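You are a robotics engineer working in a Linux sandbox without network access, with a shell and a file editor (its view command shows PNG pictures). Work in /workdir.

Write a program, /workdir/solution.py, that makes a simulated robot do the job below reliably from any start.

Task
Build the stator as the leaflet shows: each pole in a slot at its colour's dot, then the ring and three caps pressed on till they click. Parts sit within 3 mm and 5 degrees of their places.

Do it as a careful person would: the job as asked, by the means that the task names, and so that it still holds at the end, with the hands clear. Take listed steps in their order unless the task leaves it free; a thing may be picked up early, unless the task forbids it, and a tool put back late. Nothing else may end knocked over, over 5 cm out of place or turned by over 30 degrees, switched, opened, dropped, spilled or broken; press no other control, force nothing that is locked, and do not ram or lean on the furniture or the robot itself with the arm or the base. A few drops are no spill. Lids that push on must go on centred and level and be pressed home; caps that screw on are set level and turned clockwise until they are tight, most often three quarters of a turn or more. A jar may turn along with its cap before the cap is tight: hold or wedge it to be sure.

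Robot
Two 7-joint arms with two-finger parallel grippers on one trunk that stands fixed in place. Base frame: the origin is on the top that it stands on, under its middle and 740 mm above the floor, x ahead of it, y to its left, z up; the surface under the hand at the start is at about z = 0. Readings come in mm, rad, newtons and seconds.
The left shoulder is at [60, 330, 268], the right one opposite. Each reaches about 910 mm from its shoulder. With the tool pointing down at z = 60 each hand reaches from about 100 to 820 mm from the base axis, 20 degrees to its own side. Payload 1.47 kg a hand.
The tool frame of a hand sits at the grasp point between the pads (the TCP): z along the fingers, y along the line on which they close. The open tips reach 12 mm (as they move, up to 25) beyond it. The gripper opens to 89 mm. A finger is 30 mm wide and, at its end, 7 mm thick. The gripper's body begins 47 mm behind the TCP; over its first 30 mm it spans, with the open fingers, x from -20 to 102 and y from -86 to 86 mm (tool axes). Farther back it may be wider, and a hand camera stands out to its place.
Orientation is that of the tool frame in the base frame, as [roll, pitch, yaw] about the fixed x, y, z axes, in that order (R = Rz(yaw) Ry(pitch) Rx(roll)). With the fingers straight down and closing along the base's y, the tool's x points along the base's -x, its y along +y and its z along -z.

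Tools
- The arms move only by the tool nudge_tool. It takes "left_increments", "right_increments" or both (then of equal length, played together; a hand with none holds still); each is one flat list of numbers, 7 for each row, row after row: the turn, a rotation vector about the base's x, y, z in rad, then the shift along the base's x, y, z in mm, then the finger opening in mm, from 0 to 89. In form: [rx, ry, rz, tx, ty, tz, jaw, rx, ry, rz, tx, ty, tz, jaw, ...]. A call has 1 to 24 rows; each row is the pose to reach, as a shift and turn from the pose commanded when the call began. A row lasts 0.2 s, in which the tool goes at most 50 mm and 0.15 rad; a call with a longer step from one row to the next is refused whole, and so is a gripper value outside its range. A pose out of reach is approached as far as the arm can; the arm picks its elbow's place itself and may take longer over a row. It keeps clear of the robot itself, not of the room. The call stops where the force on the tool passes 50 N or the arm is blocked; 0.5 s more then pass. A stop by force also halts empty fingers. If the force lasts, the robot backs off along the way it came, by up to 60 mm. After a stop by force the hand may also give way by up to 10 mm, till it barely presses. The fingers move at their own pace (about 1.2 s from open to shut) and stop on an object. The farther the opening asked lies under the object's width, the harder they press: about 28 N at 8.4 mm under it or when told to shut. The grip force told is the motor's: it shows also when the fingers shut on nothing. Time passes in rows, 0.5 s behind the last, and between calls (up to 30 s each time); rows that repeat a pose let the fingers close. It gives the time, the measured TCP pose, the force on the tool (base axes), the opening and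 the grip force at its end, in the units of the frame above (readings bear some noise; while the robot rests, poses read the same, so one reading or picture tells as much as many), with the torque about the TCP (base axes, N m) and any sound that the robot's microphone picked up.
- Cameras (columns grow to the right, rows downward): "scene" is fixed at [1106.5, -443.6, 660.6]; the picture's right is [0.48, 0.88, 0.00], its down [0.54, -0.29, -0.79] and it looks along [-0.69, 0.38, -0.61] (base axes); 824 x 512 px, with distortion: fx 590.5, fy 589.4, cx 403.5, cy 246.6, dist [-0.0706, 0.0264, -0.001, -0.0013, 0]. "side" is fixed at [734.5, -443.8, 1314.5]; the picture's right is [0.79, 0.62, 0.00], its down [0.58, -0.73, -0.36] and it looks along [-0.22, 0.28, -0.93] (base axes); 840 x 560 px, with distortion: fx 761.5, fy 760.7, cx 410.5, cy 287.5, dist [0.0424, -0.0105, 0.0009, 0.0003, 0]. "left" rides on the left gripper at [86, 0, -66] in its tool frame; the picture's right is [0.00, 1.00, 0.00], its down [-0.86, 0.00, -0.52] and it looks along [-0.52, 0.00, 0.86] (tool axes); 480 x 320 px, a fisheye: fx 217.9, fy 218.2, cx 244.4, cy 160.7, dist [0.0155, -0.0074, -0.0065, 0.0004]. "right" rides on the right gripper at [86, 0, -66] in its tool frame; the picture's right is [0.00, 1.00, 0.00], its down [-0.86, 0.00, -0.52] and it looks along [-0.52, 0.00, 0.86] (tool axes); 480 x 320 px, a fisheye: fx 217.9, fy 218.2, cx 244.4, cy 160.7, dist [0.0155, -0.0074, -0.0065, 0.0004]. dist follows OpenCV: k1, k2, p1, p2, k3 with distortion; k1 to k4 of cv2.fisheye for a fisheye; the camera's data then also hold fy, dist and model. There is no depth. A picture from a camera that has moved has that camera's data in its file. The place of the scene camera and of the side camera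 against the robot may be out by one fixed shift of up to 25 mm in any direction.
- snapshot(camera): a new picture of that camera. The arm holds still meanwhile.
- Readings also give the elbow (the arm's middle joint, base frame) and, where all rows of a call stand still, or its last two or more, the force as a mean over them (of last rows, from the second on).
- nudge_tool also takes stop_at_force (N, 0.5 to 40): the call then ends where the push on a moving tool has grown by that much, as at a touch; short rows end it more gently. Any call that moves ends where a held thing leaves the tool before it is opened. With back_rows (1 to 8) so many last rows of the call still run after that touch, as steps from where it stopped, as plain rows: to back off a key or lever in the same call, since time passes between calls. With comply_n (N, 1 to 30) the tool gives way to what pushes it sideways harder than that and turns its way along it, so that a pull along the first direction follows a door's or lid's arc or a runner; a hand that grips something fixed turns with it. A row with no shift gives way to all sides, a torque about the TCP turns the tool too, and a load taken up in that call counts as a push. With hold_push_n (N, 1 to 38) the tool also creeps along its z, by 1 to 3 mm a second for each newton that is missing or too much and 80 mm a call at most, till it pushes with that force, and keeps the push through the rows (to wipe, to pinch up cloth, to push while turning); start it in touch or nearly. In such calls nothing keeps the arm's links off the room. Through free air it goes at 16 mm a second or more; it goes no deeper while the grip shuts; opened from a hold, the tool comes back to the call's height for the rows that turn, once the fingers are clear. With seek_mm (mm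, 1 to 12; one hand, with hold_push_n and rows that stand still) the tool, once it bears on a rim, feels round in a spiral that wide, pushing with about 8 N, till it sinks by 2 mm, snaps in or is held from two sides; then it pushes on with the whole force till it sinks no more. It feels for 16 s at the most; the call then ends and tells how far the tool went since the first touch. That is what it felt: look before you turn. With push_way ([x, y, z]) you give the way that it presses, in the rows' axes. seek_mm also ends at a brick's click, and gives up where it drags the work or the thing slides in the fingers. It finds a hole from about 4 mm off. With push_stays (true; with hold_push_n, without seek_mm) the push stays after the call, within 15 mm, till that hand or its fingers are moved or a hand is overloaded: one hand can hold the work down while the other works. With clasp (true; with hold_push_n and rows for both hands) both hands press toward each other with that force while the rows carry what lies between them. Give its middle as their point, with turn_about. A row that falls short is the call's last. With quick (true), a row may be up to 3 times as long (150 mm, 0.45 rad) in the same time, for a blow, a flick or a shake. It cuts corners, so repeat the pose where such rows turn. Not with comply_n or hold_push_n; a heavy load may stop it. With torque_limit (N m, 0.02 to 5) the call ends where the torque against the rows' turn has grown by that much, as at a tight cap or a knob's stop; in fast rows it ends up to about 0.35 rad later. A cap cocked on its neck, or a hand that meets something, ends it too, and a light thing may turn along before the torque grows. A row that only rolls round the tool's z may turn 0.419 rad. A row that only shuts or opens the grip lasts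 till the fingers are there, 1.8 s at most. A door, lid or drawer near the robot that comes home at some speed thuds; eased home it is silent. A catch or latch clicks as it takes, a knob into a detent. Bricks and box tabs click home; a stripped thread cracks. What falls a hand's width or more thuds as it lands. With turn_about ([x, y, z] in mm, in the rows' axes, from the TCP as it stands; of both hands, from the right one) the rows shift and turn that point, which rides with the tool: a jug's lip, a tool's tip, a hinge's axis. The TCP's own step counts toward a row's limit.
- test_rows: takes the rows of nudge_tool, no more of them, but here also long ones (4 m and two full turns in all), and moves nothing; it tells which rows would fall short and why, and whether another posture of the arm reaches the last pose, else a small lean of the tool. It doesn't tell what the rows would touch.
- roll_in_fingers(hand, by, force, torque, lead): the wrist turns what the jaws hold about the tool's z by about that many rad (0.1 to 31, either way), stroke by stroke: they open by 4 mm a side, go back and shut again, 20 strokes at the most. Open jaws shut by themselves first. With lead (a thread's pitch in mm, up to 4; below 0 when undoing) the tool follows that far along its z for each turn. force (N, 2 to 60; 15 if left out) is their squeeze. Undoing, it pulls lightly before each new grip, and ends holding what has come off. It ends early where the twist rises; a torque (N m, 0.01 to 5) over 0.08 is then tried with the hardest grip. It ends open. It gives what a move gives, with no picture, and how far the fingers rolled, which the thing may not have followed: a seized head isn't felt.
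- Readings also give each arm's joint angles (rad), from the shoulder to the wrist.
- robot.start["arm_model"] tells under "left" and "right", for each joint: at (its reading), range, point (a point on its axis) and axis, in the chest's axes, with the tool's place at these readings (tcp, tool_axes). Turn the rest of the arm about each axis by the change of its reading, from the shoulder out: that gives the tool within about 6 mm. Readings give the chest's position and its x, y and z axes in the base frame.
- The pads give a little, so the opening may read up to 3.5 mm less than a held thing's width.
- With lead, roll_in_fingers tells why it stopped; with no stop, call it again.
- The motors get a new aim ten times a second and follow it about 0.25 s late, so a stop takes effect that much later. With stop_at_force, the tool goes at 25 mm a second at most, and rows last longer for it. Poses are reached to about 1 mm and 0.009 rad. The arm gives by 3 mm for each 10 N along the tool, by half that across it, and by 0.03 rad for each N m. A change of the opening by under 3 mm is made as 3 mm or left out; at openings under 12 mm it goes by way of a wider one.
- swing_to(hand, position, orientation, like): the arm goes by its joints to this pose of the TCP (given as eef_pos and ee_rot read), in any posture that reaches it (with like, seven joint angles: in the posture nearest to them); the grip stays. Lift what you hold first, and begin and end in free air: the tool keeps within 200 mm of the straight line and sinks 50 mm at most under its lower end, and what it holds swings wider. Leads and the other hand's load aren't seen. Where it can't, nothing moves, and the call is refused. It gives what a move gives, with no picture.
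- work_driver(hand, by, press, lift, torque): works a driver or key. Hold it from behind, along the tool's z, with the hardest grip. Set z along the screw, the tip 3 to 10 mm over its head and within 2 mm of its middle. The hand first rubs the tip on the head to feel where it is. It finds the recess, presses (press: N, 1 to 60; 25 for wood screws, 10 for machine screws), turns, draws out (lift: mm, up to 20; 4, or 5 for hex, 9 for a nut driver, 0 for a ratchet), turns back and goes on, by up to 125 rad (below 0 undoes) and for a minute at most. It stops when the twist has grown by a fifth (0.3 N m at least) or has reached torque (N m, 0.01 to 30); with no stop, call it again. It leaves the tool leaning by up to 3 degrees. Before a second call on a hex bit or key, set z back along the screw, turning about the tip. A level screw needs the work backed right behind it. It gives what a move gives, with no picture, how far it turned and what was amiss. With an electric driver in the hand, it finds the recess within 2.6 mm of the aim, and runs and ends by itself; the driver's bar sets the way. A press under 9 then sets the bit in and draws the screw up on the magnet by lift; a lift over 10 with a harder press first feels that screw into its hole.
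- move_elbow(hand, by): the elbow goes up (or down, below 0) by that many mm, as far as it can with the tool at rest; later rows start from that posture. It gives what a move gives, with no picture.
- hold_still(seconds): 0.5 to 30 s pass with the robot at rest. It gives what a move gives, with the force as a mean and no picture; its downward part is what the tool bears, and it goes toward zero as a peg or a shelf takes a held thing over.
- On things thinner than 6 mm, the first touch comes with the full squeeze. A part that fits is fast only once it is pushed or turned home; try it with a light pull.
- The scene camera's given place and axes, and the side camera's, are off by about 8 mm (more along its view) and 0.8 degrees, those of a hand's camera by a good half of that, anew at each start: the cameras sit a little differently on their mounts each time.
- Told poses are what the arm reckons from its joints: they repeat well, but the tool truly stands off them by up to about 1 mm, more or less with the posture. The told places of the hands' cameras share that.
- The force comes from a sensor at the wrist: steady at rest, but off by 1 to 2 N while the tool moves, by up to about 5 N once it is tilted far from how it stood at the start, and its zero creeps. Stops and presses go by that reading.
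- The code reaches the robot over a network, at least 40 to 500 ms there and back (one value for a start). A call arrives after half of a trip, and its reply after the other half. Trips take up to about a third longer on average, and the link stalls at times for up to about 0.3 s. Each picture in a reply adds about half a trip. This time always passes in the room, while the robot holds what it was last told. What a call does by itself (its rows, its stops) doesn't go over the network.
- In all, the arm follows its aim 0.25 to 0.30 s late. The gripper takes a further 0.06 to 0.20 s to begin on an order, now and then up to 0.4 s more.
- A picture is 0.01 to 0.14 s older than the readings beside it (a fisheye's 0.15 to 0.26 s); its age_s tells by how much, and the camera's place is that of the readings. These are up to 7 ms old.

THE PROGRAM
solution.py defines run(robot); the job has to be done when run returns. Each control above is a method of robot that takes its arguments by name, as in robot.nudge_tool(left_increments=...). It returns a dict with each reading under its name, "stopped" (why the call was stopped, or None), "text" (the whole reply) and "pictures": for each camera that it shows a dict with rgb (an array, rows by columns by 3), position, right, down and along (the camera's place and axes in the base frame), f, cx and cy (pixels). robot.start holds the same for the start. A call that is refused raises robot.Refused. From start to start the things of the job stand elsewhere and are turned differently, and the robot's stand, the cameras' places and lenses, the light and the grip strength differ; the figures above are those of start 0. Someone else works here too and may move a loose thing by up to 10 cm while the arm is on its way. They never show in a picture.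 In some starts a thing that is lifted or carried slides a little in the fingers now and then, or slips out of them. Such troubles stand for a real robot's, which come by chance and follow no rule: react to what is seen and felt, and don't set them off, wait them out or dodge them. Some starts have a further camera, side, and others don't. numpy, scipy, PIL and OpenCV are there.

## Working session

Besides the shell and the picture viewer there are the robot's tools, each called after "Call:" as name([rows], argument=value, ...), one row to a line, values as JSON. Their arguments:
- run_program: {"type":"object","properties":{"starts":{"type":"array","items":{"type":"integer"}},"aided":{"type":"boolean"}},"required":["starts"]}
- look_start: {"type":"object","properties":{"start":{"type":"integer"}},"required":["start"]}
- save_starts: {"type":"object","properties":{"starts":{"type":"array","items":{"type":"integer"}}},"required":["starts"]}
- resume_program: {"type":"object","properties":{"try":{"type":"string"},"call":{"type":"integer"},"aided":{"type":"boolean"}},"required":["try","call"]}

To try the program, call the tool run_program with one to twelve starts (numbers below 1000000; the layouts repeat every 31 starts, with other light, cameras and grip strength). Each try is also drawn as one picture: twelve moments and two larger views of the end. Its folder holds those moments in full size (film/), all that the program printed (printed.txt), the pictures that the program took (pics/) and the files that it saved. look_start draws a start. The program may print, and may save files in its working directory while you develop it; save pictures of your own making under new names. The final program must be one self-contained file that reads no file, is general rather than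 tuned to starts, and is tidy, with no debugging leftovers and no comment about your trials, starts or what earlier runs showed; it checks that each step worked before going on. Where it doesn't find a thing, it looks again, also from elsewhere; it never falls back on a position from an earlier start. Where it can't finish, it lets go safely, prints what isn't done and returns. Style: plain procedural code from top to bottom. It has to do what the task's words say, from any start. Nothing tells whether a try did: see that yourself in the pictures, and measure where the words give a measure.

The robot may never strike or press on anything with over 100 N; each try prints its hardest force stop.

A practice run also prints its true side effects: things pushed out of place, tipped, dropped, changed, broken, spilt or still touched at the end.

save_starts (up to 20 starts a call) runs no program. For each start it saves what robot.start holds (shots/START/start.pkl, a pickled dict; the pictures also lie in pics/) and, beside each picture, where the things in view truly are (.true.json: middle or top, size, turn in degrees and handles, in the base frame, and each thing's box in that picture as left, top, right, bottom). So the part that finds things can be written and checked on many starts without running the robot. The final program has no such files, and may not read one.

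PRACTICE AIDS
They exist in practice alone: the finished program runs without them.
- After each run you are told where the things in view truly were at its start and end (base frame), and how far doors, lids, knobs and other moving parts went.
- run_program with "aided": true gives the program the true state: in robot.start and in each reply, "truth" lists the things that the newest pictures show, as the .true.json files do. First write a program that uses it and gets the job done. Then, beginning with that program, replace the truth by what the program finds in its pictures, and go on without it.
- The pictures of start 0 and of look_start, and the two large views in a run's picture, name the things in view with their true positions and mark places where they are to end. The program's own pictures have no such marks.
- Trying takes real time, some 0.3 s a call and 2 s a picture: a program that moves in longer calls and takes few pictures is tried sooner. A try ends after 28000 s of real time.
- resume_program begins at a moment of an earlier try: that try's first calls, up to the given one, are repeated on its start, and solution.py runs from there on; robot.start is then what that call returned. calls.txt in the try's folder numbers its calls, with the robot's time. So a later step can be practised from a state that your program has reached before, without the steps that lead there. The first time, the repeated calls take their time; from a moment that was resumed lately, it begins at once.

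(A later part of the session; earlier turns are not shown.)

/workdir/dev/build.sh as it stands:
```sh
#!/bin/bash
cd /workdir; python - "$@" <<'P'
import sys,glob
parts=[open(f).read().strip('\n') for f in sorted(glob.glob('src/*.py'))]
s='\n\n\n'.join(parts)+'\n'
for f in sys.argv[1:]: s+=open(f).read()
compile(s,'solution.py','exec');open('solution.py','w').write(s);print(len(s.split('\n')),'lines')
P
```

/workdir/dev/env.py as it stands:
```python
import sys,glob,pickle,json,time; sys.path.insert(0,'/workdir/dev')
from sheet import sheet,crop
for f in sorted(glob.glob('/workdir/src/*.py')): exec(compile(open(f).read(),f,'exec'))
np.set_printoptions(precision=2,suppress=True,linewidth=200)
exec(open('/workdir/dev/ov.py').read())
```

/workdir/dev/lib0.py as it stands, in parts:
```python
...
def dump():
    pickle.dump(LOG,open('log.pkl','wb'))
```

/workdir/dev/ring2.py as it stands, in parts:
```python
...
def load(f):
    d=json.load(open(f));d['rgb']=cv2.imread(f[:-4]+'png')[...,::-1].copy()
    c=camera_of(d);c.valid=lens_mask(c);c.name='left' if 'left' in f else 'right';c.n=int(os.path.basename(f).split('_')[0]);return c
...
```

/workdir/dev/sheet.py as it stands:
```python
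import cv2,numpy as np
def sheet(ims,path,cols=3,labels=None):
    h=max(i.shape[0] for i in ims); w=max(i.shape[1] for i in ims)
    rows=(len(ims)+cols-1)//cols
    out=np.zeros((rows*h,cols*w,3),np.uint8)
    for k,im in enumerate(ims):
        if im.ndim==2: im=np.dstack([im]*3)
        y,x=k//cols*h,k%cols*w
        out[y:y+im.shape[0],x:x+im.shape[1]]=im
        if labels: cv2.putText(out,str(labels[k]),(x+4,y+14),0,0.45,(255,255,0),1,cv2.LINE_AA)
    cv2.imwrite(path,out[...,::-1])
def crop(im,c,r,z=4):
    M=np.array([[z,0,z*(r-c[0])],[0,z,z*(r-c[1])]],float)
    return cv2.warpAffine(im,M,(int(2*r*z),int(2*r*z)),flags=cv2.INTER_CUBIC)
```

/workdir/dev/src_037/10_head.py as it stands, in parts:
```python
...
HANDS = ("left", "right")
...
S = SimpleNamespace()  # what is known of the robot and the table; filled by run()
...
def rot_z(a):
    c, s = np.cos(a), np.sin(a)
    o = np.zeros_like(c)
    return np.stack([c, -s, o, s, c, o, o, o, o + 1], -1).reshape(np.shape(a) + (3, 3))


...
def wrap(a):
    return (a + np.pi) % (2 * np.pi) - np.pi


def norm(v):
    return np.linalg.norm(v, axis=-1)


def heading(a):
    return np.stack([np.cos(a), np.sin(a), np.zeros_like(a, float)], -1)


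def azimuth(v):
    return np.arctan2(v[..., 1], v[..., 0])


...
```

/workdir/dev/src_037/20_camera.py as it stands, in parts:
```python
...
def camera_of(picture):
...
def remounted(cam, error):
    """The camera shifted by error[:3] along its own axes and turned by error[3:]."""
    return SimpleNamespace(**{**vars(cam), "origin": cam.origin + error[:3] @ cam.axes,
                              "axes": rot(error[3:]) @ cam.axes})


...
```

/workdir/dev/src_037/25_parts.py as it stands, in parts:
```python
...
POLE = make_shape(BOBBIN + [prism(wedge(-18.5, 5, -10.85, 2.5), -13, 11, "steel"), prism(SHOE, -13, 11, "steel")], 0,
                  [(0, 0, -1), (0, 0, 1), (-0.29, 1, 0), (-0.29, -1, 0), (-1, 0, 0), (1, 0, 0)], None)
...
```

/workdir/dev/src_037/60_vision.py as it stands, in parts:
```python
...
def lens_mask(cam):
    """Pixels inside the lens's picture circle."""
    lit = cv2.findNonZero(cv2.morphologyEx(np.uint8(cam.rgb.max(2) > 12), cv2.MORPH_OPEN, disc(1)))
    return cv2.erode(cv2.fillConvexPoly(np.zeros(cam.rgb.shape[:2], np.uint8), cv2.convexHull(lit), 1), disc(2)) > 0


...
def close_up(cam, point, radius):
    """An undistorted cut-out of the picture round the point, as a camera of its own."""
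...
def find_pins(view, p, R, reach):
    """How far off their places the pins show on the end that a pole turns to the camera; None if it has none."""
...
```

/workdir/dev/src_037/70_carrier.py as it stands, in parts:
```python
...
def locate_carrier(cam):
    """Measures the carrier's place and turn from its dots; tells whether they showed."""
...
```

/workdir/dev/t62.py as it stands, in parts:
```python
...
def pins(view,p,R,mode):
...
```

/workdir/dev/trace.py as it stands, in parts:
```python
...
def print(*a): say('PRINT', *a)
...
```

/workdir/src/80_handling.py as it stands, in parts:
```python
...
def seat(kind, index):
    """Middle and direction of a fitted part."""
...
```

```bash
cd /workdir; dev/build.sh; for r in runs/040_*; do echo "== $r"; grep -E "INJECT|CHECK|straighten_pole|FINAL|PRINT|move -> [TF]" $r/trace.txt | sed -E 's/np.float64//g; s/([0-9]\.[0-9])[0-9]+/\1/g' | cut -c1-170; done
```

```text
1957 lines
== runs/040_start1
 127 PRINT red pole: the fingers shut on nothing; trying again.
 147 PRINT red pole: stopped (right hand): the held thing left the tool; the commanded pose is now the measured one; trying again.
 344 PRINT yellow pole: stopped in row 5 (left hand): the held thing left the tool; the commanded pose is now the measured one; trying again.
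 570 move -> False 68.5
 575 INJECT 5 0.1 {0: 0.0, 1: 0.0, 2: 0.0, 3: 0.0, 4: 0.0, 5: 5.0, 6: 0.0, 7: 2.0, 8: 1.0}
 582 move -> False 68.9
 587 INJECT 3 -0.1 {0: 0.0, 1: 0.0, 2: 0.0, 3: -4.0, 4: 0.0, 5: 5.0, 6: 0.0, 7: 2.0, 8: 1.0}
 597 move -> False 69.1
 602 INJECT 7 0.0 {0: 0.0, 1: 0.0, 2: 0.0, 3: -4.0, 4: 0.0, 5: 5.0, 6: 0.0, 7: 4.0, 8: 0.0}
 629 move -> True 77.8
 632 move -> False 69.0
 637 straighten_pole -> 5 {0: 0.0, 1: 0.0, 2: 0.0, 3: -4.0, 4: 0.0, 5: 0.0, 6: 0.0, 7: 4.0, 8: 0.0}
 644 move -> False 69.1
 649 straighten_pole -> 7 {0: 0.0, 1: 0.0, 2: 0.0, 3: -4.0, 4: 0.0, 5: 0.0, 6: 0.0, 7: 0.0, 8: 0.0}
 649 CHECK False {0: 0.0, 1: 0.0, 2: 0.0, 3: -4.0, 4: 0.0, 5: 0.0, 6: 0.0, 7: 0.0, 8: 0.0}
 668 CHECK True {0: 0.0, 1: 0.0, 2: 0.0, 3: -4.0, 4: 0.0, 5: 0.0, 6: 0.0, 7: 0.0, 8: 0.0}
 668 FINAL {0: 0.0, 1: 0.0, 2: 0.0, 3: -4.0, 4: 0.0, 5: 0.0, 6: 0.0, 7: 0.0, 8: 0.0}
 668 PRINT Not done, as test over: 1 x ring, 3 x cap.
== runs/040_start15
 427 PRINT blue pole: stopped (right hand): the held thing left the tool; the commanded pose is now the measured one; trying again.
 608 PRINT blue pole: stopped in row 5 (right hand): the held thing left the tool; the commanded pose is now the measured one; trying again.
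 794 move -> True 72.8
 799 INJECT 0 0.1 {0: 1.0, 1: 0.0, 2: -1.0, 3: 0.0, 4: 0.0, 5: 0.0, 6: 0.0, 7: 0.0, 8: 0.0}
 830 move -> False 69.4
 835 INJECT 7 -0.1 {0: 0.0, 1: 0.0, 2: -1.0, 3: 0.0, 4: -1.0, 5: 0.0, 6: 0.0, 7: -5.0, 8: 0.0}
 859 move -> True 73.1
 864 INJECT 2 0.0 {0: 0.0, 1: 0.0, 2: 1.0, 3: 0.0, 4: -1.0, 5: 0.0, 6: 0.0, 7: -5.0, 8: 0.0}
 899 move -> False 69.0
 904 straighten_pole -> 7 {0: 0.0, 1: 0.0, 2: 1.0, 3: 0.0, 4: -1.0, 5: 0.0, 6: -1.0, 7: 0.0, 8: 0.0}
 904 CHECK False {0: 0.0, 1: 0.0, 2: 1.0, 3: 0.0, 4: -1.0, 5: 0.0, 6: -1.0, 7: 0.0, 8: 0.0}
 939 CHECK True {0: 0.0, 1: 0.0, 2: 1.0, 3: 0.0, 4: -1.0, 5: 0.0, 6: -1.0, 7: 0.0, 8: 0.0}
 939 FINAL {0: 0.0, 1: 0.0, 2: 1.0, 3: 0.0, 4: -1.0, 5: 0.0, 6: -1.0, 7: 0.0, 8: 0.0}
 939 PRINT Not done, as test over: 1 x ring, 3 x cap.
== runs/040_start16
 160 PRINT red pole: stopped (right hand): the held thing left the tool; the commanded pose is now the measured one; trying again.
 238 PRINT yellow pole: stopped (right hand): the held thing left the tool; the commanded pose is now the measured one; trying again.
 267 PRINT yellow pole: the fingers shut on nothing; trying again.
 432 PRINT blue pole: stopped in row 7 (right hand): the held thing left the tool; the commanded pose is now the measured one; trying again.
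 514 PRINT blue pole: stopped in row 4 (right hand): the held thing left the tool; the commanded pose is now the measured one; trying again.
 566 PRINT blue pole: the right arm cannot swing there (it found no way there; nothing moved); trying again.
 652 PRINT blue pole: the left arm has taken another posture than was asked; trying again.
 778 move -> False 69.3
 783 INJECT 2 0.1 {0: 0.0, 1: 0.0, 2: 4.0, 3: 0.0, 4: 1.0, 5: 0.0, 6: 0.0, 7: 0.0, 8: -1.0}
 798 move -> False 69.4
 803 INJECT 0 -0.1 {0: -5.0, 1: 0.0, 2: 4.0, 3: 0.0, 4: 1.0, 5: 0.0, 6: 0.0, 7: 0.0, 8: 0.0}
 812 move -> False 68.8
 817 INJECT 1 0.0 {0: 0.0, 1: 4.0, 2: 2.0, 3: 0.0, 4: 1.0, 5: 0.0, 6: 0.0, 7: 0.0, 8: 0.0}
 853 move -> False 68.8
 858 straighten_pole -> 1 {0: 0.0, 1: 0.0, 2: 1.0, 3: 0.0, 4: 1.0, 5: 0.0, 6: 0.0, 7: 0.0, 8: 0.0}
 858 CHECK False {0: 0.0, 1: 0.0, 2: 1.0, 3: 0.0, 4: 1.0, 5: 0.0, 6: 0.0, 7: 0.0, 8: 0.0}
 886 CHECK True {0: 0.0, 1: 0.0, 2: 1.0, 3: 0.0, 4: 1.0, 5: 0.0, 6: 0.0, 7: 0.0, 8: 0.0}
 886 FINAL {0: 0.0, 1: 0.0, 2: 1.0, 3: 0.0, 4: 1.0, 5: 0.0, 6: 0.0, 7: 0.0, 8: 0.0}
 886 PRINT Not done, as test over: 1 x ring, 3 x cap.
== runs/040_start22
 186 PRINT red pole: stopped (right hand): the held thing left the tool; the commanded pose is now the measured one; trying again.
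 222 PRINT red pole: the fingers shut on nothing; trying again.
 272 PRINT red pole: stopped in row 5 (left hand): the held thing left the tool; the commanded pose is now the measured one; trying again.
 362 PRINT red pole: stopped in row 5 (left hand): the held thing left the tool; the commanded pose is now the measured one; trying again.
 681 PRINT blue pole: stopped (right hand): the held thing left the tool; the commanded pose is now the measured one; trying again.
 868 move -> False 68.4
 873 INJECT 4 0.1 {0: -1.0, 1: 1.0, 2: 0.0, 3: 0.0, 4: 5.0, 5: 0.0, 6: 1.0, 7: -2.0, 8: 0.0}
 881 move -> False 69.2
 886 INJECT 8 -0.1 {0: 0.0, 1: 1.0, 2: 0.0, 3: 0.0, 4: 5.0, 5: 0.0, 6: 1.0, 7: -1.0, 8: -4.0}
 893 move -> False 69.3
 898 INJECT 3 0.0 {0: 0.0, 1: 1.0, 2: 0.0, 3: 5.0, 4: 1.0, 5: 0.0, 6: 1.0, 7: -1.0, 8: -4.0}
 934 move -> False 68.8
 939 straighten_pole -> 8 {0: 0.0, 1: 1.0, 2: 0.0, 3: 5.0, 4: 1.0, 5: 0.0, 6: 1.0, 7: -1.0, 8: 1.0}
 946 move -> False 68.7
 951 straighten_pole -> 3 {0: 0.0, 1: 1.0, 2: 0.0, 3: 0.0, 4: 0.0, 5: 0.0, 6: 1.0, 7: -1.0, 8: 1.0}
 951 CHECK False {0: 0.0, 1: 1.0, 2: 0.0, 3: 0.0, 4: 0.0, 5: 0.0, 6: 1.0, 7: -1.0, 8: 1.0}
 972 CHECK True {0: 0.0, 1: 1.0, 2: 0.0, 3: 0.0, 4: 0.0, 5: 0.0, 6: 1.0, 7: -1.0, 8: 1.0}
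 972 FINAL {0: 0.0, 1: 1.0, 2: 0.0, 3: 0.0, 4: 0.0, 5: 0.0, 6: 1.0, 7: -1.0, 8: 1.0}
 972 PRINT Not done, as test over: 1 x ring, 3 x cap.
== runs/040_start24
 521 move -> False 69.0
 526 INJECT 1 0.1 {0: 0.0, 1: 5.0, 2: 0.0, 3: 0.0, 4: -1.0, 5: -1.0, 6: 0.0, 7: 1.0, 8: 0.0}
 533 move -> False 69.0
 538 INJECT 8 -0.1 {0: 0.0, 1: 4.0, 2: 0.0, 3: 0.0, 4: -1.0, 5: -1.0, 6: 0.0, 7: 0.0, 8: -5.0}
 546 move -> False 69.1
 551 INJECT 3 0.0 {0: 0.0, 1: 5.0, 2: 0.0, 3: 5.0, 4: 0.0, 5: -1.0, 6: 0.0, 7: 0.0, 8: -4.0}
 582 move -> False 69.0
 587 straighten_pole -> 1 {0: 0.0, 1: 0.0, 2: 0.0, 3: 5.0, 4: 0.0, 5: -1.0, 6: 0.0, 7: 0.0, 8: -4.0}
 596 move -> False 69.9
 601 straighten_pole -> 8 {0: 0.0, 1: 0.0, 2: 0.0, 3: 5.0, 4: 0.0, 5: -1.0, 6: 0.0, 7: 0.0, 8: 0.0}
 609 move -> False 69.1
 614 straighten_pole -> 3 {0: 0.0, 1: 0.0, 2: 0.0, 3: 0.0, 4: 0.0, 5: -1.0, 6: 0.0, 7: 0.0, 8: 0.0}
 614 CHECK False {0: 0.0, 1: 0.0, 2: 0.0, 3: 0.0, 4: 0.0, 5: -1.0, 6: 0.0, 7: 0.0, 8: 0.0}
 633 CHECK True {0: 0.0, 1: 0.0, 2: 0.0, 3: 0.0, 4: 0.0, 5: -1.0, 6: 0.0, 7: 0.0, 8: 0.0}
 633 FINAL {0: 0.0, 1: 0.0, 2: 0.0, 3: 0.0, 4: 0.0, 5: -1.0, 6: 0.0, 7: 0.0, 8: 0.0}
 633 PRINT Not done, as test over: 1 x ring, 3 x cap.
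== runs/040_start7
 121 PRINT red pole: the fingers shut on nothing; trying again.
 416 move -> False 69.2
 421 INJECT 1 0.1 {0: 0.0, 1: 4.0, 2: 0.0, 3: 0.0, 4: 0.0, 5: -1.0, 6: 1.0, 7: 0.0, 8: 0.0}
 433 move -> False 68.4
 438 INJECT 8 -0.1 {0: 0.0, 1: 4.0, 2: 0.0, 3: -1.0, 4: 0.0, 5: -1.0, 6: 1.0, 7: 0.0, 8: -5.0}
 447 move -> False 69.0
 452 INJECT 0 0.0 {0: 4.0, 1: 0.0, 2: 0.0, 3: -1.0, 4: 0.0, 5: -1.0, 6: 1.0, 7: 0.0, 8: -2.0}
 483 move -> False 68.5
 488 straighten_pole -> 0 {0: -1.0, 1: 0.0, 2: 0.0, 3: -1.0, 4: 0.0, 5: -1.0, 6: 1.0, 7: 0.0, 8: 0.0}
 488 CHECK False {0: -1.0, 1: 0.0, 2: 0.0, 3: -1.0, 4: 0.0, 5: -1.0, 6: 1.0, 7: 0.0, 8: 0.0}
 512 CHECK True {0: -1.0, 1: 0.0, 2: 0.0, 3: -1.0, 4: 0.0, 5: -1.0, 6: 1.0, 7: 0.0, 8: 0.0}
 512 FINAL {0: -1.0, 1: 0.0, 2: 0.0, 3: -1.0, 4: 0.0, 5: -1.0, 6: 1.0, 7: 0.0, 8: 0.0}
 512 PRINT Not done, as test over: 1 x ring, 3 x cap.
```

```bash
cd /workdir; sed -n 1,400p src/60_vision.py | grep -n "def find_pins" -A28; cat dev/pins1.py; sed -n '/INJECT 7/,$p' runs/040_start1/trace.txt | cut -c1-160 | grep -v "move ->"
```

```text
202:def find_pins(view, p, R, reach):
203-    """How far off their places the pins show on the end that a pole turns to the camera; None if it has none."""
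204-    across = np.arange(-reach, reach + 0.1, 0.25)
205-    shifts = np.stack(np.meshgrid(across[abs(across) <= 1.5], across), -1).reshape(-1, 1, 2)
206-    greyness, z = 0, 17.8 * np.sign((view.origin - p) @ R[:, 2])
207-    for pin in PINS:
208-        points = np.insert(pin + shifts + np.vstack([circle(0.6, 4), circle(3.4, 12)]), 2, z, -1)
209-        seen = (p + points @ R.T - view.origin) @ view.axes.T
210-        colours = np.log(cv2.remap(view.rgb, np.float32(seen[..., :2] / seen[..., 2:] * view.focal + view.half), None, cv2.INTER_LINEAR) + 10)
211-        middle, ground = colours[:, :4].mean(1), np.median(colours[:, 4:], 1)
212-        tint = np.median(ground, 0) - np.median(ground, 0).mean()
213-        greyness += (ground - middle) @ tint / (tint @ tint + 1e-6) / len(PINS)
214-    if greyness.max() > 0.085:
215-        return np.average(shifts[:, 0], 0, np.maximum(greyness - 0.7 * greyness.max(), 0))
216-    return None
217-
218-
219-def wrong_end(view, p, R):
220-    """Whether the end that a pole turns to the camera is not the one that its pose says; only its top has two pins."""
221-    eye = (view.origin - p) @ R
222-    return abs(eye[2]) - 17 > 0.25 * norm(eye) and (find_pins(view, p, R, 1.5) is None) == (eye[2] > 0)
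223-
224-
225-def match_part(cam, kind, spot, like=None, slack=18.0):
226-    """Tries the part near the spot in all the ways it can rest, or in those close to the axes `like`; gives the best fit."""
227-    shape = SHAPES[kind]
228-    cam = SimpleNamespace(**{**vars(cam), "valid": cam.valid & ~leaflet_mask(cam)})
229-    view = close_up(cam, at_height(spot, 0.6 * shape.radius), shape.radius + slack)
230-    scores, margin = material_scores(view, kind), int(slack / view.pixel)
exec(open('dev/ring2.py').read().split("if __name__")[0])
run=sys.argv[1];cams=setup(run);a,b=int(sys.argv[2]),int(sys.argv[3]);ims=[];lab=[]
for c in cams:
    p,R=tool_of(c)
    if a<=c.n<=b and norm((p-S.centre)[:2])<110:
        n=c.n;c=remounted(c,S.mount[c.name])
        if not locate_carrier(c): continue
        row=[]
        for i in range(9):
            m,an=seat('red',i);s=find_pins(close_up(c,m,POLE.radius+5),m,rot_z(an),3.5);row.append(np.nan if s is None else s[1])
        print(n,c.name[0],(p-S.centre).round(),S.centre[:2].round(1),f'{np.degrees(S.yaw):.1f}',np.round(row,1))
        g=S.centre+np.stack(np.meshgrid(np.arange(-80,80,.4),np.arange(80,-80,-.4),[48.]),-1)[:,:,0]
        ims.append(np.uint8(255*(look_up(c,c.rgb,g)/255)**.7));lab.append(n)
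print(np.degrees(wrap(slot_angles(S.yaw))).round());sheet(ims[:20],'view/a.png',4,lab)
 602 INJECT 7 0.09 {0: 0.0, 1: 0.0, 2: 0.0, 3: -4.0, 4: 0.0, 5: 5.0, 6: 0.0, 7: 4.0, 8: 0.0}
 603 set_jaw -> 
 609 locate_carrier -> True [544.89, -10.16] -14.15 stat[546, -10, 32]y-84t0
 612 locate_carrier -> True [544.43, -10.48] -14.22 stat[546, -10, 32]y-84t0
 615 locate_carrier -> True [544.44, -10.69] -14.18 stat[546, -10, 32]y-84t0
 616 set_jaw -> 
 622 locate_carrier -> True [545.96, -9.49] -14.28 stat[546, -10, 32]y-84t0
 622 locate_carrier -> True [544.89, -10.16] -14.15 stat[546, -10, 32]y-84t0
 622 locate_carrier -> True [544.43, -10.48] -14.23 stat[546, -10, 32]y-84t0
 622 locate_carrier -> True [544.44, -10.69] -14.18 stat[546, -10, 32]y-84t0
 622 locate_carrier -> True [545.96, -9.49] -14.29 stat[546, -10, 32]y-84t0
 623 set_jaw -> 
 626 locate_carrier -> True [545.57, -10.04] -14.17 stat[546, -10, 32]y-84t0
 627 set_jaw -> 
 633 set_jaw -> 16 24.3 [503.5 -14.1  70.4] [3.1, 0.6, 0.7]
 634 set_jaw -> 
 637 straighten_pole -> 5 {0: 0.0, 1: 0.0, 2: 0.0, 3: -4.0, 4: 0.0, 5: 0.0, 6: 0.0, 7: 4.0, 8: 0.0}
 638 set_jaw -> 
 641 locate_carrier -> True [545.37, -9.99] -14.23 stat[545, -10, 32]y-84t0
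 642 set_jaw -> 
 645 set_jaw -> 16 24.3 [541.9 -52.3  69.7] [-0.7, 0.8, 1.8]
 646 set_jaw -> 
 649 straighten_pole -> 7 {0: 0.0, 1: 0.0, 2: 0.0, 3: -4.0, 4: 0.0, 5: 0.0, 6: 0.0, 7: 0.0, 8: 0.0}
 649 CHECK False {0: 0.0, 1: 0.0, 2: 0.0, 3: -4.0, 4: 0.0, 5: 0.0, 6: 0.0, 7: 0.0, 8: 0.0}
 650 set_jaw -> 
 653 locate_carrier -> True [544.88, -9.82] -14.21 stat[545, -10, 32]y-84t0
 659 locate_carrier -> True [544.35, -10.77] -14.11 stat[545, -10, 32]y-84t0
 662 locate_carrier -> True [544.73, -11.06] -14.20 stat[545, -10, 32]y-84t0
 668 locate_carrier -> True [545.37, -9.6] -14.20 stat[545, -10, 32]y-84t0
 668 locate_carrier -> True [544.88, -9.82] -14.21 stat[545, -10, 32]y-84t0
 668 locate_carrier -> True [544.34, -10.77] -14.11 stat[545, -10, 32]y-84t0
 668 locate_carrier -> True [544.73, -11.06] -14.20 stat[545, -10, 32]y-84t0
 668 locate_carrier -> True [545.37, -9.6] -14.20 stat[545, -10, 32]y-84t0
 668 CHECK True {0: 0.0, 1: 0.0, 2: 0.0, 3: -4.0, 4: 0.0, 5: 0.0, 6: 0.0, 7: 0.0, 8: 0.0}
 668 FINAL {0: 0.0, 1: 0.0, 2: 0.0, 3: -4.0, 4: 0.0, 5: 0.0, 6: 0.0, 7: 0.0, 8: 0.0}
 668 PRINT Not done, as test over: 1 x ring, 3 x cap.
```

```bash
cd /workdir; python dev/pins1.py 040_start1 603 668; python dev/pins1.py 040_start24 551 580 ; python dev/pins1.py 040_start22 898 930; python dev/pins1.py 040_start7 452 480;  python dev/pins1.py 040_start1 603 668 >/dev/null
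```

```text
604 l [ 39.  18. 161.] [545.7 -10.9] -14.1 [-0.3 -1.8  nan  2.3 -0.1 -1.  -0.4  0.6  0.1]
606 l [ 38.  18. 104.] [545.6 -10.8] -14.2 [-0.1  nan  nan  3.4  0.6 -1.  -0.9  0.1  0. ]
622 l [-42.  -5. 112.] [545.8 -10.9] -14.1 [-0.5 -0.2 -2.1 -0.  -0.8 -1.4 -0.3  1.2  0.4]
631 l [-42.  -7. 161.] [545.5 -10.8] -14.2 [-1.1 -0.5 -0.1  0.4 -0.3  1.4 -0.   1.  -0.1]
635 l [-11.  40. 112.] [545.5 -10.8] -14.1 [-0.9 -0.3  0.4  0.9  0.7  2.3 -2.6  0.3 -0.5]
644 l [-10.  41. 161.] [544.9 -10.5] -14.0 [-0.6 -0.6  0.3 -1.4  0.3  1.9 -0.5  0.4 -0.5]
651 r [ -3. -42. 111.] [545.7  -9.8] -14.2 [ 0.1  0.4  0.9 -0.9  0.2  1.5 -0.9  0.1 -0.1]
659 r [ -1. -43. 160.] [545.4 -10.1] -14.1 [-0.   0.   0.7 -1.7  0.1  1.2 -0.8  1.1 -0.2]
666 l [ 48.  17. 161.] [544.9 -10.2] -14.1 [-0.5 -0.3  0.4 -1.2  1.   2.1 -0.3  0.8 -1. ]
[ -14.   26.   66.  106.  146. -174. -134.  -94.  -54.]
551 l [ 42.  -6. 160.] [327.1 236.9] -7.2 [ 0.9  nan  nan -0.1 -0.7 -1.3 -0.5  0.2  0.2]
553 l [ 44.  -6. 104.] [327.  236.9] -7.3 [-2.9  nan  1.7  0.5 -0.8 -1.2 -0.6  0.2  0.2]
571 r [ 36.  23. 111.] [325.9 236.2] -7.1 [-1.1 -0.3  1.1  0.3  0.  -0.6  0.5  0.  -0.5]
580 r [ 35.  25. 160.] [326.1 236.4] -7.0 [-0.4  1.9  0.8  0.2 -0.5 -0.9  0.1 -0.1 -0.3]
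[  -7.   33.   73.  113.  153. -167. -127.  -87.  -47.]
899 l [ 41.  14. 105.] [314.2 266.7] 21.5 [ nan  nan  3.1 -0.3 -0.9 -2.1 -1.  -1.4  0.6]
926 r [-40.  -0. 111.] [312.8 266.8] 21.4 [-1.3 -0.3  0.2  0.   0.5 -0.7  0.8 -2.3  0.2]
[  21.   61.  101.  141. -179. -139.  -99.  -59.  -19.]
461 l [ 37.  20. 112.] [559.1 -15.8] -12.4 [ 1.1  1.   0.3  0.4  2.6 -0.2 -0.1 -0.7 -0.5]
469 l [ 37.  21. 160.] [559.6 -15.1] -12.2 [ 0.2  2.2  0.5  0.2  0.4 -0.1  0.3 -0.5 -0.4]
478 r [ 26. -32. 111.] [558.8 -15.9] -12.1 [-0.4  1.8  0.8  0.7  0.7 -3.4  0.1 -0.6 -0.8]
[ -12.   28.   68.  108.  148. -172. -132.  -92.  -52.]
```

View /workdir/view/a.png

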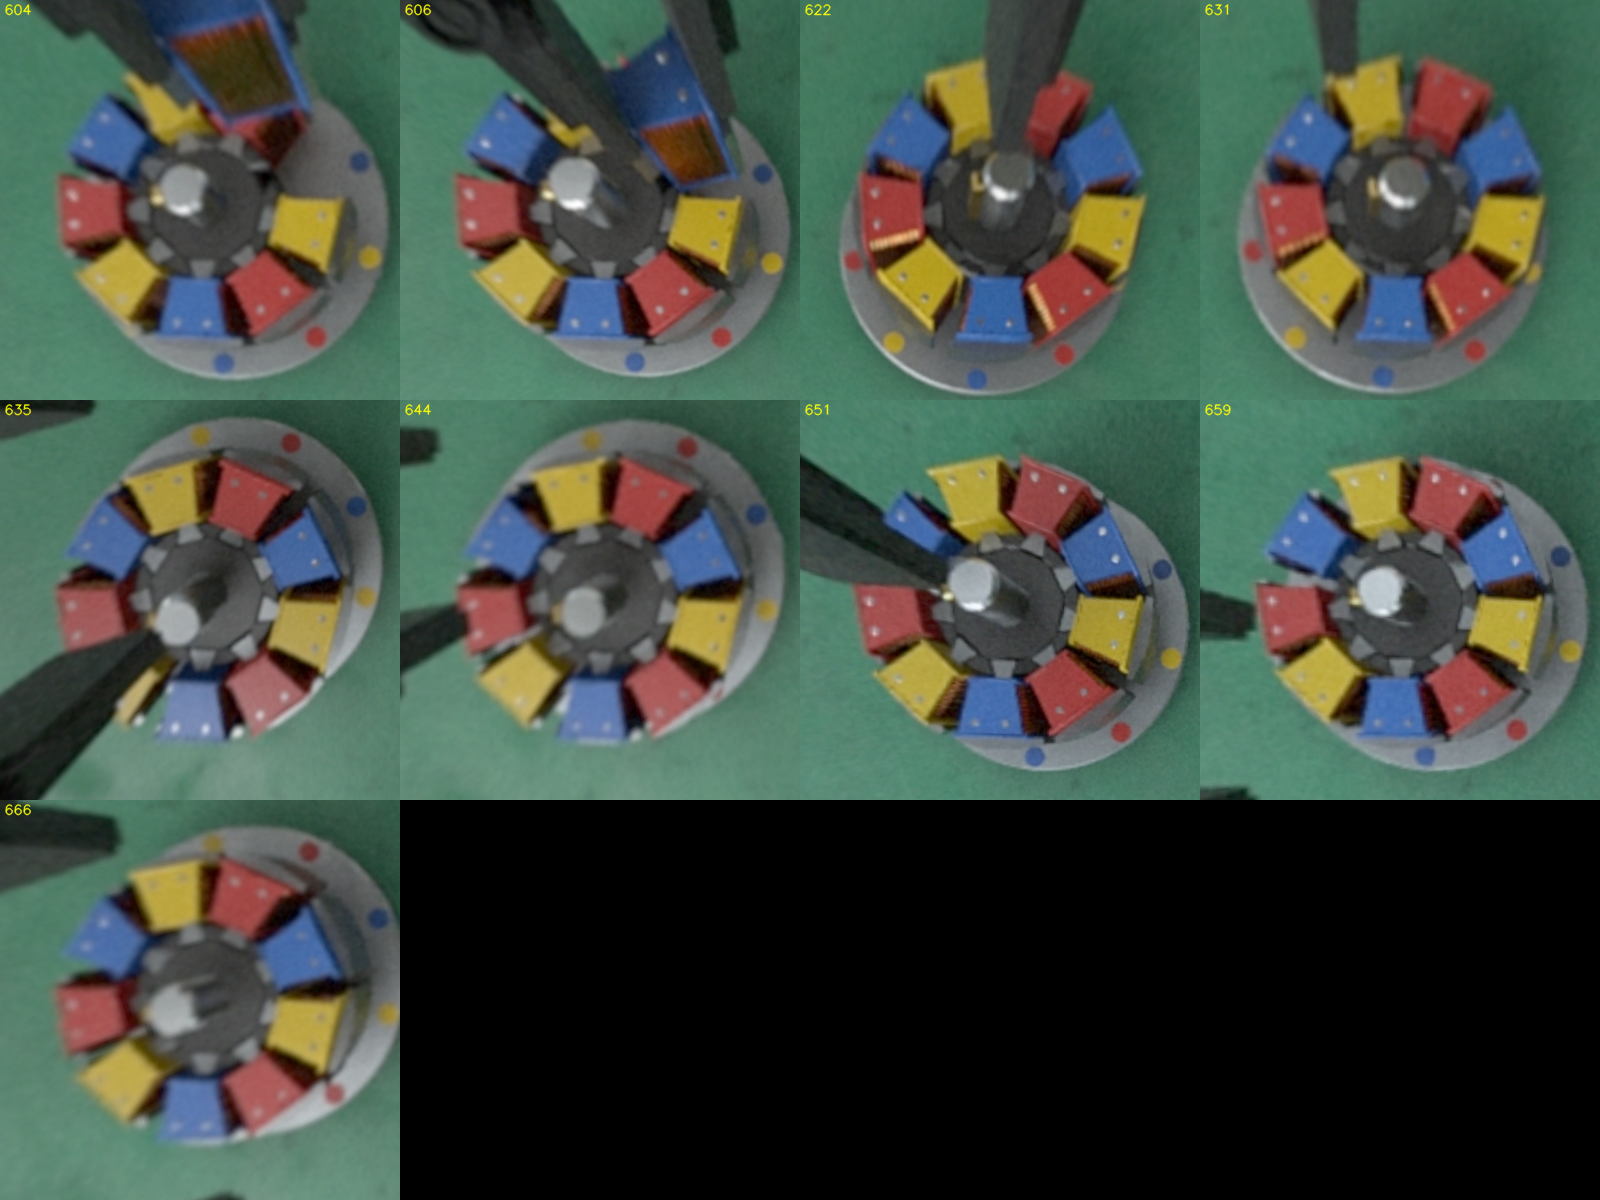

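```bash
cd /workdir; cat dev/ring2.py | head -40; sed -n 1,58p src/20_camera.py
```

```text
exec(open('dev/env.py').read())
import os
def load(f):
    d=json.load(open(f));d['rgb']=cv2.imread(f[:-4]+'png')[...,::-1].copy()
    c=camera_of(d);c.valid=lens_mask(c);c.name='left' if 'left' in f else 'right';c.n=int(os.path.basename(f).split('_')[0]);return c
def tool_of(c):
    # tool axes from camera axes
    A=np.array([[0,1,0],[-.857,0,-.515],[-.515,0,.857]]);R=c.axes.T@A
    return c.origin-R@np.array([86,0,-66.]),R
def setup(run):
    js=sorted(glob.glob(f'runs/{run}/pics/*_left.json')+glob.glob(f'runs/{run}/pics/*_right.json'),key=lambda f:int(os.path.basename(f).split('_')[0]))
    cams=[load(f) for f in js]
    cal=[c for c in cams[:32] if abs(tool_of(c)[0][2]-190)<2 or abs(tool_of(c)[0][2]-145)<2]
    S.centre=at_height(tool_of(cal[0])[0],0);S.yaw=0.;S.dot_colours=np.zeros((9,3));S.calibrated=[];S.mount={h:np.zeros(6) for h in HANDS}
    close=[]
    for c in cal[:3]: sight_carrier(c,220)
    for h in HANDS:
        views=[(c,s) for c in cal if c.name==h for s in [sight_carrier(c,140)] if s]
        if len(views)<4: continue
        def misses(x): return np.concatenate([dot_misses(remounted(c,x[:6]),s,x[6:]) for c,s in views]+[x[:6]/(5,5,5,.01,.01,.01)])
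        r=least_squares(misses,np.r_[np.zeros(6),S.centre[:2],S.yaw],loss='soft_l1')
        S.mount[h],S.centre,S.yaw=r.x[:6],at_height(r.x[6:],0),r.x[8];close+=[remounted(c,r.x[:6]) for c,_ in views]
    S.calibrated=list(HANDS)
    S.key=int(np.argmax(sum(key_scores(c) for c in close)))
    return cams
if __name__=='__main__':
  for run in sorted(glob.glob('runs/'+sys.argv[1])):
    run=os.path.basename(run);cams=setup(run);out=[];ims=[]
    first=[k for k,c in enumerate(cams) if norm((tool_of(c)[0]-S.centre)[:2])<12 and 75<tool_of(c)[0][2]<95 and k>len(cams)-45]
    for k,c in enumerate(cams):
        p,R=tool_of(c)
        if not first or k<first[0] or norm((p-S.centre)[:2])>40: continue
        w=70 if k in first else 13
        c=remounted(c,S.mount[c.name]);c.valid=c.valid&~finger_mask(c,p,R,w)
        f=ring_on_shaft(c)
        out.append(f"{c.n}{'*' if k in first else ''}:{np.degrees(wrap(azimuth(f.R[:,0])-seat('ring',0)[1])):.1f}(c{np.degrees(S.yaw):.1f} m{f.misfit:.2f}"+(f" tool{np.degrees(wrap(azimuth(R[:,0])-seat('ring',0)[1])):.1f}" if k in first else '')+')')
    print(run[-4:],' '.join(out),flush=True)
# ---------------------------------------------------------------- cameras

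def camera_of(picture):
    u, _, vt = np.linalg.svd(np.array([picture["right"], picture["down"], picture["along"]], float))
    return SimpleNamespace(origin=np.array(picture["position"], float), axes=u @ vt, rgb=picture["rgb"],
                           focal=np.array([picture["f"], picture.get("fy", picture["f"])]),
                           centre=np.array([picture["cx"], picture["cy"]]),
                           k=np.array(picture.get("dist", np.zeros(5)), float),
                           fisheye=picture.get("model") == "fisheye")


def remounted(cam, error):
    """The camera shifted by error[:3] along its own axes and turned by error[3:]."""
    return SimpleNamespace(**{**vars(cam), "origin": cam.origin + error[:3] @ cam.axes,
                              "axes": rot(error[3:]) @ cam.axes})


def distort(cam, x, y):
    k, r2 = cam.k, x * x + y * y
    if cam.fisheye:
        s = 1 + r2 * (k[0] + r2 * (k[1] + r2 * (k[2] + r2 * k[3])))
        return np.stack([x * s, y * s], -1)
    s = 1 + r2 * (k[0] + r2 * (k[1] + r2 * k[4]))
    return np.stack([x * s + 2 * k[2] * x * y + k[3] * (r2 + 2 * x * x),
                     y * s + 2 * k[3] * x * y + k[2] * (r2 + 2 * y * y)], -1)


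def project(cam, points):
    """Pixels of the points; far outside the picture for those out of the lens's field."""
    x, y, z = np.moveaxis((points - cam.origin) @ cam.axes.T, -1, 0)
    side = np.maximum(np.hypot(x, y), 1e-9)
    angle = np.arctan2(side, z)
    scale = (angle if cam.fisheye else np.tan(angle)) / side
    pixels = distort(cam, x * scale, y * scale) * cam.focal + cam.centre
    return np.where((angle < (1.4 if cam.fisheye else 0.9))[..., None], pixels, -1000.0)


def rays(cam, pixels):
    seen = (pixels - cam.centre) / cam.focal
    xy = seen
    for _ in range(6):
        xy = xy + seen - distort(cam, xy[..., 0], xy[..., 1])
    side = np.maximum(norm(xy), 1e-9)[..., None]
    angle = side if cam.fisheye else np.arctan(side)
    return np.concatenate([xy / side * np.sin(angle), np.cos(angle)], -1) @ cam.axes


def on_level(cam, pixels, z):
    """Where the pixels' rays meet the level plane at height z."""
    v = rays(cam, pixels)
    return cam.origin + v * (z - cam.origin[2]) / np.minimum(v[..., 2:], -1e-3)


def look_up(cam, image, points):
    """Values of an image of this camera at the points (rows by columns by 3); 0 outside it."""
    return cv2.remap(image, project(cam, points).astype(np.float32), None, cv2.INTER_LINEAR)
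```

```bash
cd /workdir; cat > dev/t81.py <<'P'
exec(open('dev/env.py').read())
import re
data=[]
for run in sorted(glob.glob('runs/040_*')):
    L=pickle.load(open(run+'/log.pkl','rb'));st=pickle.load(open(run+'/states.pkl','rb'))
    vars(S).update(pickle.loads(st[max(st)])[0])
    T=open(run+'/trace.txt').read().split('\n')
    n0=min(int(l[:4]) for l in T if 'INJECT' in l)
    for e in L:
        if e['n']<n0 or e['cam'] not in HANDS: continue
        pic=dict(e['pic']);pic['rgb']=cv2.imdecode(pic['rgb'],1);c=remounted(camera_of(pic),e['mount'][e['cam']]);c.name=e['cam']
        p=np.array(e['st'][e['cam']+'_eef_pos']);R=Rotation.from_euler('xyz',e['st'][e['cam']+'_ee_rot']).as_matrix()
        off=(p-S.centre)@R
        if abs(p[2]-160)>3 or abs(off[1])>5 or off[0]<10: continue
        c.valid=lens_mask(c)
        if not locate_carrier(c): continue
        tr=e['truth'];car=[t for t in tr if 'carrier' in t['name']][0];row=[]
        for i in range(9):
            m,an=seat('red',i);s=find_pins(close_up(c,m,POLE.radius+5),m,rot_z(an),3.5)
            t=[t for t in tr if 'pole' in t['name'] and norm(m-t['centre'])<5]
            row.append([*(s if s is not None else (np.nan,np.nan)),(t[0]['yaw']-car['yaw']-30+20)%40-20 if t else np.nan,wrap(an-azimuth(R[:,0]))])
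        row=np.array(row);data.append((run,e['n'],row));print(run[9:],e['n'],e['cam'][0],row[:,1].round(1),row[:,2])
pickle.dump(data,open('/tmp/pins.pkl','wb'))
P
python dev/t81.py
```

```text
start1 609 l [-0.5 -0.3  0.4 -1.2  1.1  2.1 -0.3  0.8 -1. ] [ 0.  0.  0. -4.  0.  5.  0.  4.  0.]
start1 612 l [-1.3 -1.4  0.2 -1.   0.4  2.3 -1.2  2.  -0.1] [ 0.  0.  0. -4.  0.  5.  0.  4.  0.]
start1 615 l [-0.5  nan -0.2 -1.8 -0.5  2.2  0.4  2.3  0.1] [ 0.  0.  0. -4.  0.  5.  0.  4.  0.]
start1 622 r [ 0.1  0.2  0.5 -1.1 -0.4  1.  -1.1  1.3 -0. ] [ 0.  0.  0. -4.  0.  5.  0.  4.  0.]
start1 653 r [-1.  -0.4  0.7 -0.2  1.   0.7 -0.9 -1.1 -1.1] [ 0.  0.  0. -4.  0.  0.  0.  0.  0.]
start1 659 l [-0.1 -1.1  0.1 -1.   0.6  0.7  nan  0.9 -0.7] [ 0.  0.  0. -4.  0.  0.  0.  0.  0.]
start1 662 l [-0.9 -0.8  0.  -0.5 -0.1  0.2  0.5  0.4  0.4] [ 0.  0.  0. -4.  0.  0.  0.  0.  0.]
start1 668 r [ 0.2  0.5  0.3 -1.8  0.2 -0.3 -1.5 -0.4  0.2] [ 0.  0.  0. -4.  0.  0.  0.  0.  0.]
start15 868 l [ 0.   0.6  0.9  0.5 -0.2 -0.1  0.1 -1.6 -0.6] [ 0.  0.  1.  0. -1.  0.  0. -5.  0.]
start15 871 l [-0.3 -0.6 -0.1  0.5  0.2  0.6 -0.1 -2.4 -0.3] [ 0.  0.  1.  0. -1.  0.  0. -5.  0.]
start15 888 r [ 0.3 -0.1 -0.5 -0.6 -0.7 -0.1  0.  -2.1  0.3] [ 0.  0.  1.  0. -1.  0.  0. -5.  0.]
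start15 892 r [ 1.1  0.1  0.3 -0.1 -0.6 -1.  -0.5 -2.2  0.6] [ 0.  0.  1.  0. -1.  0.  0. -5.  0.]
start15 918 l [ 0.2  0.3  0.7  0.3 -1.6 -0.  -0.9 -0.5 -0.5] [ 0.  0.  1.  0. -1.  0. -1.  0.  0.]
start15 921 l [ 0.4  0.8 -0.2  0.  -0.4  0.7  0.1 -0.3 -0.1] [ 0.  0.  1.  0. -1.  0. -1.  0.  0.]
start15 935 r [ 0.8  0.4 -0.  -0.1 -1.1 -0.4 -0.   0.6  0.5] [ 0.  0.  1.  0. -1.  0. -1.  0.  0.]
start15 939 r [ 1.   0.3  0.5  0.  -0.9 -0.9 -0.9 -0.4  0.2] [ 0.  0.  1.  0. -1.  0. -1.  0.  0.]
start16 829 r [-1.1  1.6  1.3 -0.1  1.4  0.2 -0.3  0.1 -0.6] [0. 4. 2. 0. 1. 0. 0. 0. 0.]
start16 832 r [0.3 1.2 0.6 0.1 0.8 0.7 0.9 1.  0.4] [0. 4. 2. 0. 1. 0. 0. 0. 0.]
start16 843 l [ 0.3  1.9  0.9  0.2 -0.5 -0.8 -0.2  1.   1.1] [0. 4. 2. 0. 1. 0. 0. 0. 0.]
start16 846 l [ 0.5  2.6  1.6  nan -0.  -0.2 -1.   0.  -0.2] [0. 4. 2. 0. 1. 0. 0. 0. 0.]
start16 869 r [ 0.7  0.7  1.1 -0.3  1.2 -0.2  0.5 -0.2 -0.2] [0. 0. 1. 0. 1. 0. 0. 0. 0.]
start16 872 r [ 0.1 -0.3  0.2  0.3  1.6  0.7 -0.1  0.6  0.2] [0. 0. 1. 0. 1. 0. 0. 0. 0.]
start16 883 l [ 0.3 -0.  -0.3 -0.8 -0.1  0.1  0.1  1.7  0.3] [0. 0. 1. 0. 1. 0. 0. 0. 0.]
start16 886 l [ 0.9  1.2  0.8  1.3  0.1 -0.8 -1.   0.1  0.4] [0. 0. 1. 0. 1. 0. 0. 0. 0.]
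start22 905 l [-0.1  0.7  1.1  2.  -0.1  nan -0.7 -0.5 -1.9] [ 0.  1.  0.  5.  1.  0.  1. -1. -4.]
start22 914 r [-0.7  0.1 -0.1  2.2  1.1 -0.2  0.6 -0.7 -2.1] [ 0.  1.  0.  5.  1.  0.  1. -1. -4.]
start22 921 r [ 0.2  0.2  0.2  0.8 -0.5  0.1  0.9  0.5 -1.1] [ 0.  1.  0.  5.  1.  0.  1. -1. -4.]
start22 927 r [ 1.   0.7 -0.5  1.2 -0.4 -0.9 -0.5 -0.6 -1.2] [ 0.  1.  0.  5.  1.  0.  1. -1. -4.]
start22 957 l [ 0.3  0.7  0.7  0.8 -0.5 -0.5 -0.7 -0.9 -0. ] [ 0.  1.  0.  0.  0.  0.  1. -1.  1.]
start22 964 r [-0.8  0.2  0.3  1.1  1.  -0.2  0.3 -0.8 -0.3] [ 0.  1.  0.  0.  0.  0.  1. -1.  1.]
start22 968 r [ 0.2  0.2  0.  -0.7 -0.3  0.2  0.9  0.4  0.3] [ 0.  1.  0.  0.  0.  0.  1. -1.  1.]
start22 972 r [ 1.3  0.8  nan -0.  -0.4 -0.9 -0.2 -0.1  0.8] [ 0.  1.  0.  0.  0.  0.  1. -1.  1.]
start24 555 r [-0.8  1.6  0.3  2.6  0.2 -1.4  0.1 -0.  -1.8] [ 0.  5.  0.  5.  0. -1.  0.  0. -4.]
start24 558 r [-0.7  1.5 -0.7  1.7  0.1 -0.1  1.   0.1 -2.2] [ 0.  5.  0.  5.  0. -1.  0.  0. -4.]
start24 563 r [ 0.6  2.  -0.   1.4 -0.5 -1.2 -0.   0.4 -0.8] [ 0.  5.  0.  5.  0. -1.  0.  0. -4.]
start24 571 l [ 0.4  2.3 -0.3  1.8  0.  -0.5 -0.7 -0.7 -1.7] [ 0.  5.  0.  5.  0. -1.  0.  0. -4.]
start24 620 l [-0.8 -0.   0.   1.3 -0.3  nan -0.1  0.3 -0.2] [ 0.  0.  0.  0.  0. -1.  0.  0.  0.]
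start24 627 r [-0.5 -0.3  0.2  0.5  0.5 -0.5  0.5 -0.2 -0.8] [ 0.  0.  0.  0.  0. -1.  0.  0.  0.]
start24 630 r [ 0.2  0.1 -0.1 -0.4 -0.8 -0.8  0.3  0.9 -0.2] [ 0.  0.  0.  0.  0. -1.  0.  0.  0.]
start24 633 r [ 0.7  0.8 -0.3  0.2 -0.1 -1.1 -0.5 -0.2 -0.2] [ 0.  0.  0.  0.  0. -1.  0.  0.  0.]
start7 456 r [ 1.3  0.4  0.7  0.4  0.4  nan  0.2 -0.3 -1.4] [ 4.  0.  0. -1.  0. -1.  1.  0. -2.]
start7 463 l [ 1.4 -0.3  0.4  0.2  0.8  0.3  1.1  0.1 -0.5] [ 4.  0.  0. -1.  0. -1.  1.  0. -2.]
start7 469 r [ 1.6 -0.2 -0.4 -1.  -0.1 -0.   1.4  0.7 -1. ] [ 4.  0.  0. -1.  0. -1.  1.  0. -2.]
start7 475 l [ 2.6  0.7  0.3 -0.4  0.1 -0.8  0.1 -0.3 -0.5] [ 4.  0.  0. -1.  0. -1.  1.  0. -2.]
start7 492 l [-0.5 -0.3  0.6  0.3  0.6 -0.6  0.4 -0.5 -0.7] [-1.  0.  0. -1.  0. -1.  1.  0.  0.]
start7 499 r [-0.1 -0.1 -0.4 -0.7  0.2  0.2  1.1 -0.4 -0.9] [-1.  0.  0. -1.  0. -1.  1.  0.  0.]
start7 506 l [ 0.5 -0.  -0.1 -0.8 -0.2  0.3  0.7  0.6  0.4] [-1.  0.  0. -1.  0. -1.  1.  0.  0.]
start7 512 r [ 0.6  0.9  0.3  0.   0.  -0.2 -0.4 -0.7 -0.4] [-1.  0.  0. -1.  0. -1.  1.  0.  0.]
```

```bash
cd /workdir; cat > dev/t82.py <<'P'
exec(open('dev/env.py').read())
D=pickle.load(open('/tmp/pins.pkl','rb'))
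def ev(f,name):
    Y=np.array([f(r) for _,_,r in D]);T=np.array([r[:,2] for _,_,r in D]);ok=np.isfinite(Y+T)
    k=(Y[ok]*T[ok]).sum()/(T[ok]**2).sum();out=[name,f'slope {k:.3f} view sd {np.std((Y/k-T)[ok]):.2f}deg']
    for g in (np.nanmedian,np.nanmean):
        M=g(Y.reshape(-1,4,9),1)/k;t=T[::4];out.append(f'{g.__name__} sd {np.std(M-t):.2f} max {abs(M-t).max():.1f} min|big| {abs(M)[abs(t)>=4].min():.1f} max|small| {abs(M)[abs(t)<=1].max():.1f}')
    print(*out)
ev(lambda r:r[:,1],'raw')
def med(r):
    v=r[:,0,None]*heading(r[:,3])+r[:,1,None]*heading(r[:,3]+np.pi/2)
    return ((v-np.nanmedian(v,0))*heading(r[:,3]+np.pi/2)).sum(1)
ev(med,'median shift')
def mean(r):
    v=r[:,0,None]*heading(r[:,3])+r[:,1,None]*heading(r[:,3]+np.pi/2)
    return ((v-np.nanmean(v,0))*heading(r[:,3]+np.pi/2)).sum(1)
ev(mean,'mean shift')
def rad(r):
    ok=np.isfinite(r[:,0]);A=np.c_[heading(r[:,3])[:,:2],np.ones(9)];x=np.linalg.lstsq(A[ok],r[ok,0],rcond=None)[0]
    return r[:,1]-heading(r[:,3]+np.pi/2)[:,:2]@x[:2]
ev(rad,'radial fit')
A=np.vstack([r for _,_,r in D]);ok=np.isfinite(A).all(1);A=A[ok]
print(np.linalg.lstsq(np.c_[A[:,2],np.cos(A[:,3]),np.sin(A[:,3]),np.ones(len(A))],A[:,:2],rcond=None)[0])
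P
python dev/t82.py
```

```text
raw slope 0.374 view sd 1.52deg nanmedian sd 0.81 max 2.4 min|big| 2.0 max|small| 2.6 nanmean sd 0.74 max 1.7 min|big| 2.4 max|small| 2.7
median shift slope 0.346 view sd 1.18deg nanmedian sd 0.77 max 1.9 min|big| 3.3 max|small| 2.8 nanmean sd 0.77 max 2.4 min|big| 3.4 max|small| 2.9
mean shift slope 0.322 view sd 1.26deg nanmedian sd 0.89 max 2.4 min|big| 3.0 max|small| 3.0 nanmean sd 0.87 max 3.0 min|big| 3.4 max|small| 3.0
radial fit slope 0.384 view sd 1.16deg nanmedian sd 0.78 max 2.0 min|big| 3.1 max|small| 3.0 nanmean sd 0.76 max 2.0 min|big| 3.3 max|small| 3.0
[[ 0.04  0.37]
 [-0.35  0.08]
 [ 0.04  0.53]
 [ 0.09  0.02]]
```

```bash
cd /workdir; for z in 18.3 18.7; do sed "s|^import re|import re;exec(open('src/60_vision.py').read().replace('17.8 \* np.sign','$z * np.sign'))|" dev/t81.py > /tmp/t81z.py; python /tmp/t81z.py | grep -o nan | wc -l; python dev/t82.py; done
```

```text
7
raw slope 0.376 view sd 1.16deg nanmedian sd 0.75 max 2.0 min|big| 2.0 max|small| 2.1 nanmean sd 0.73 max 1.7 min|big| 2.3 max|small| 2.7
median shift slope 0.349 view sd 1.14deg nanmedian sd 0.75 max 1.9 min|big| 3.2 max|small| 2.9 nanmean sd 0.77 max 2.4 min|big| 3.4 max|small| 2.9
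mean shift slope 0.324 view sd 1.23deg nanmedian sd 0.88 max 2.3 min|big| 2.9 max|small| 3.1 nanmean sd 0.87 max 2.9 min|big| 3.4 max|small| 3.1
radial fit slope 0.387 view sd 1.10deg nanmedian sd 0.77 max 2.1 min|big| 3.0 max|small| 3.1 nanmean sd 0.76 max 2.1 min|big| 3.2 max|small| 3.1
[[ 0.04  0.38]
 [-0.09  0.08]
 [ 0.04  0.18]
 [-0.    0.02]]
6
raw slope 0.376 view sd 1.12deg nanmedian sd 0.72 max 1.7 min|big| 2.3 max|small| 2.1 nanmean sd 0.73 max 1.7 min|big| 2.3 max|small| 2.7
median shift slope 0.351 view sd 1.12deg nanmedian sd 0.72 max 2.0 min|big| 3.2 max|small| 2.9 nanmean sd 0.75 max 2.4 min|big| 3.5 max|small| 2.8
mean shift slope 0.325 view sd 1.21deg nanmedian sd 0.85 max 2.2 min|big| 2.9 max|small| 3.1 nanmean sd 0.87 max 2.9 min|big| 3.3 max|small| 3.0
radial fit slope 0.388 view sd 1.07deg nanmedian sd 0.73 max 2.1 min|big| 2.9 max|small| 3.1 nanmean sd 0.75 max 2.0 min|big| 3.2 max|small| 3.0
[[ 0.04  0.38]
 [ 0.11  0.09]
 [ 0.04 -0.11]
 [-0.07  0.02]]
```

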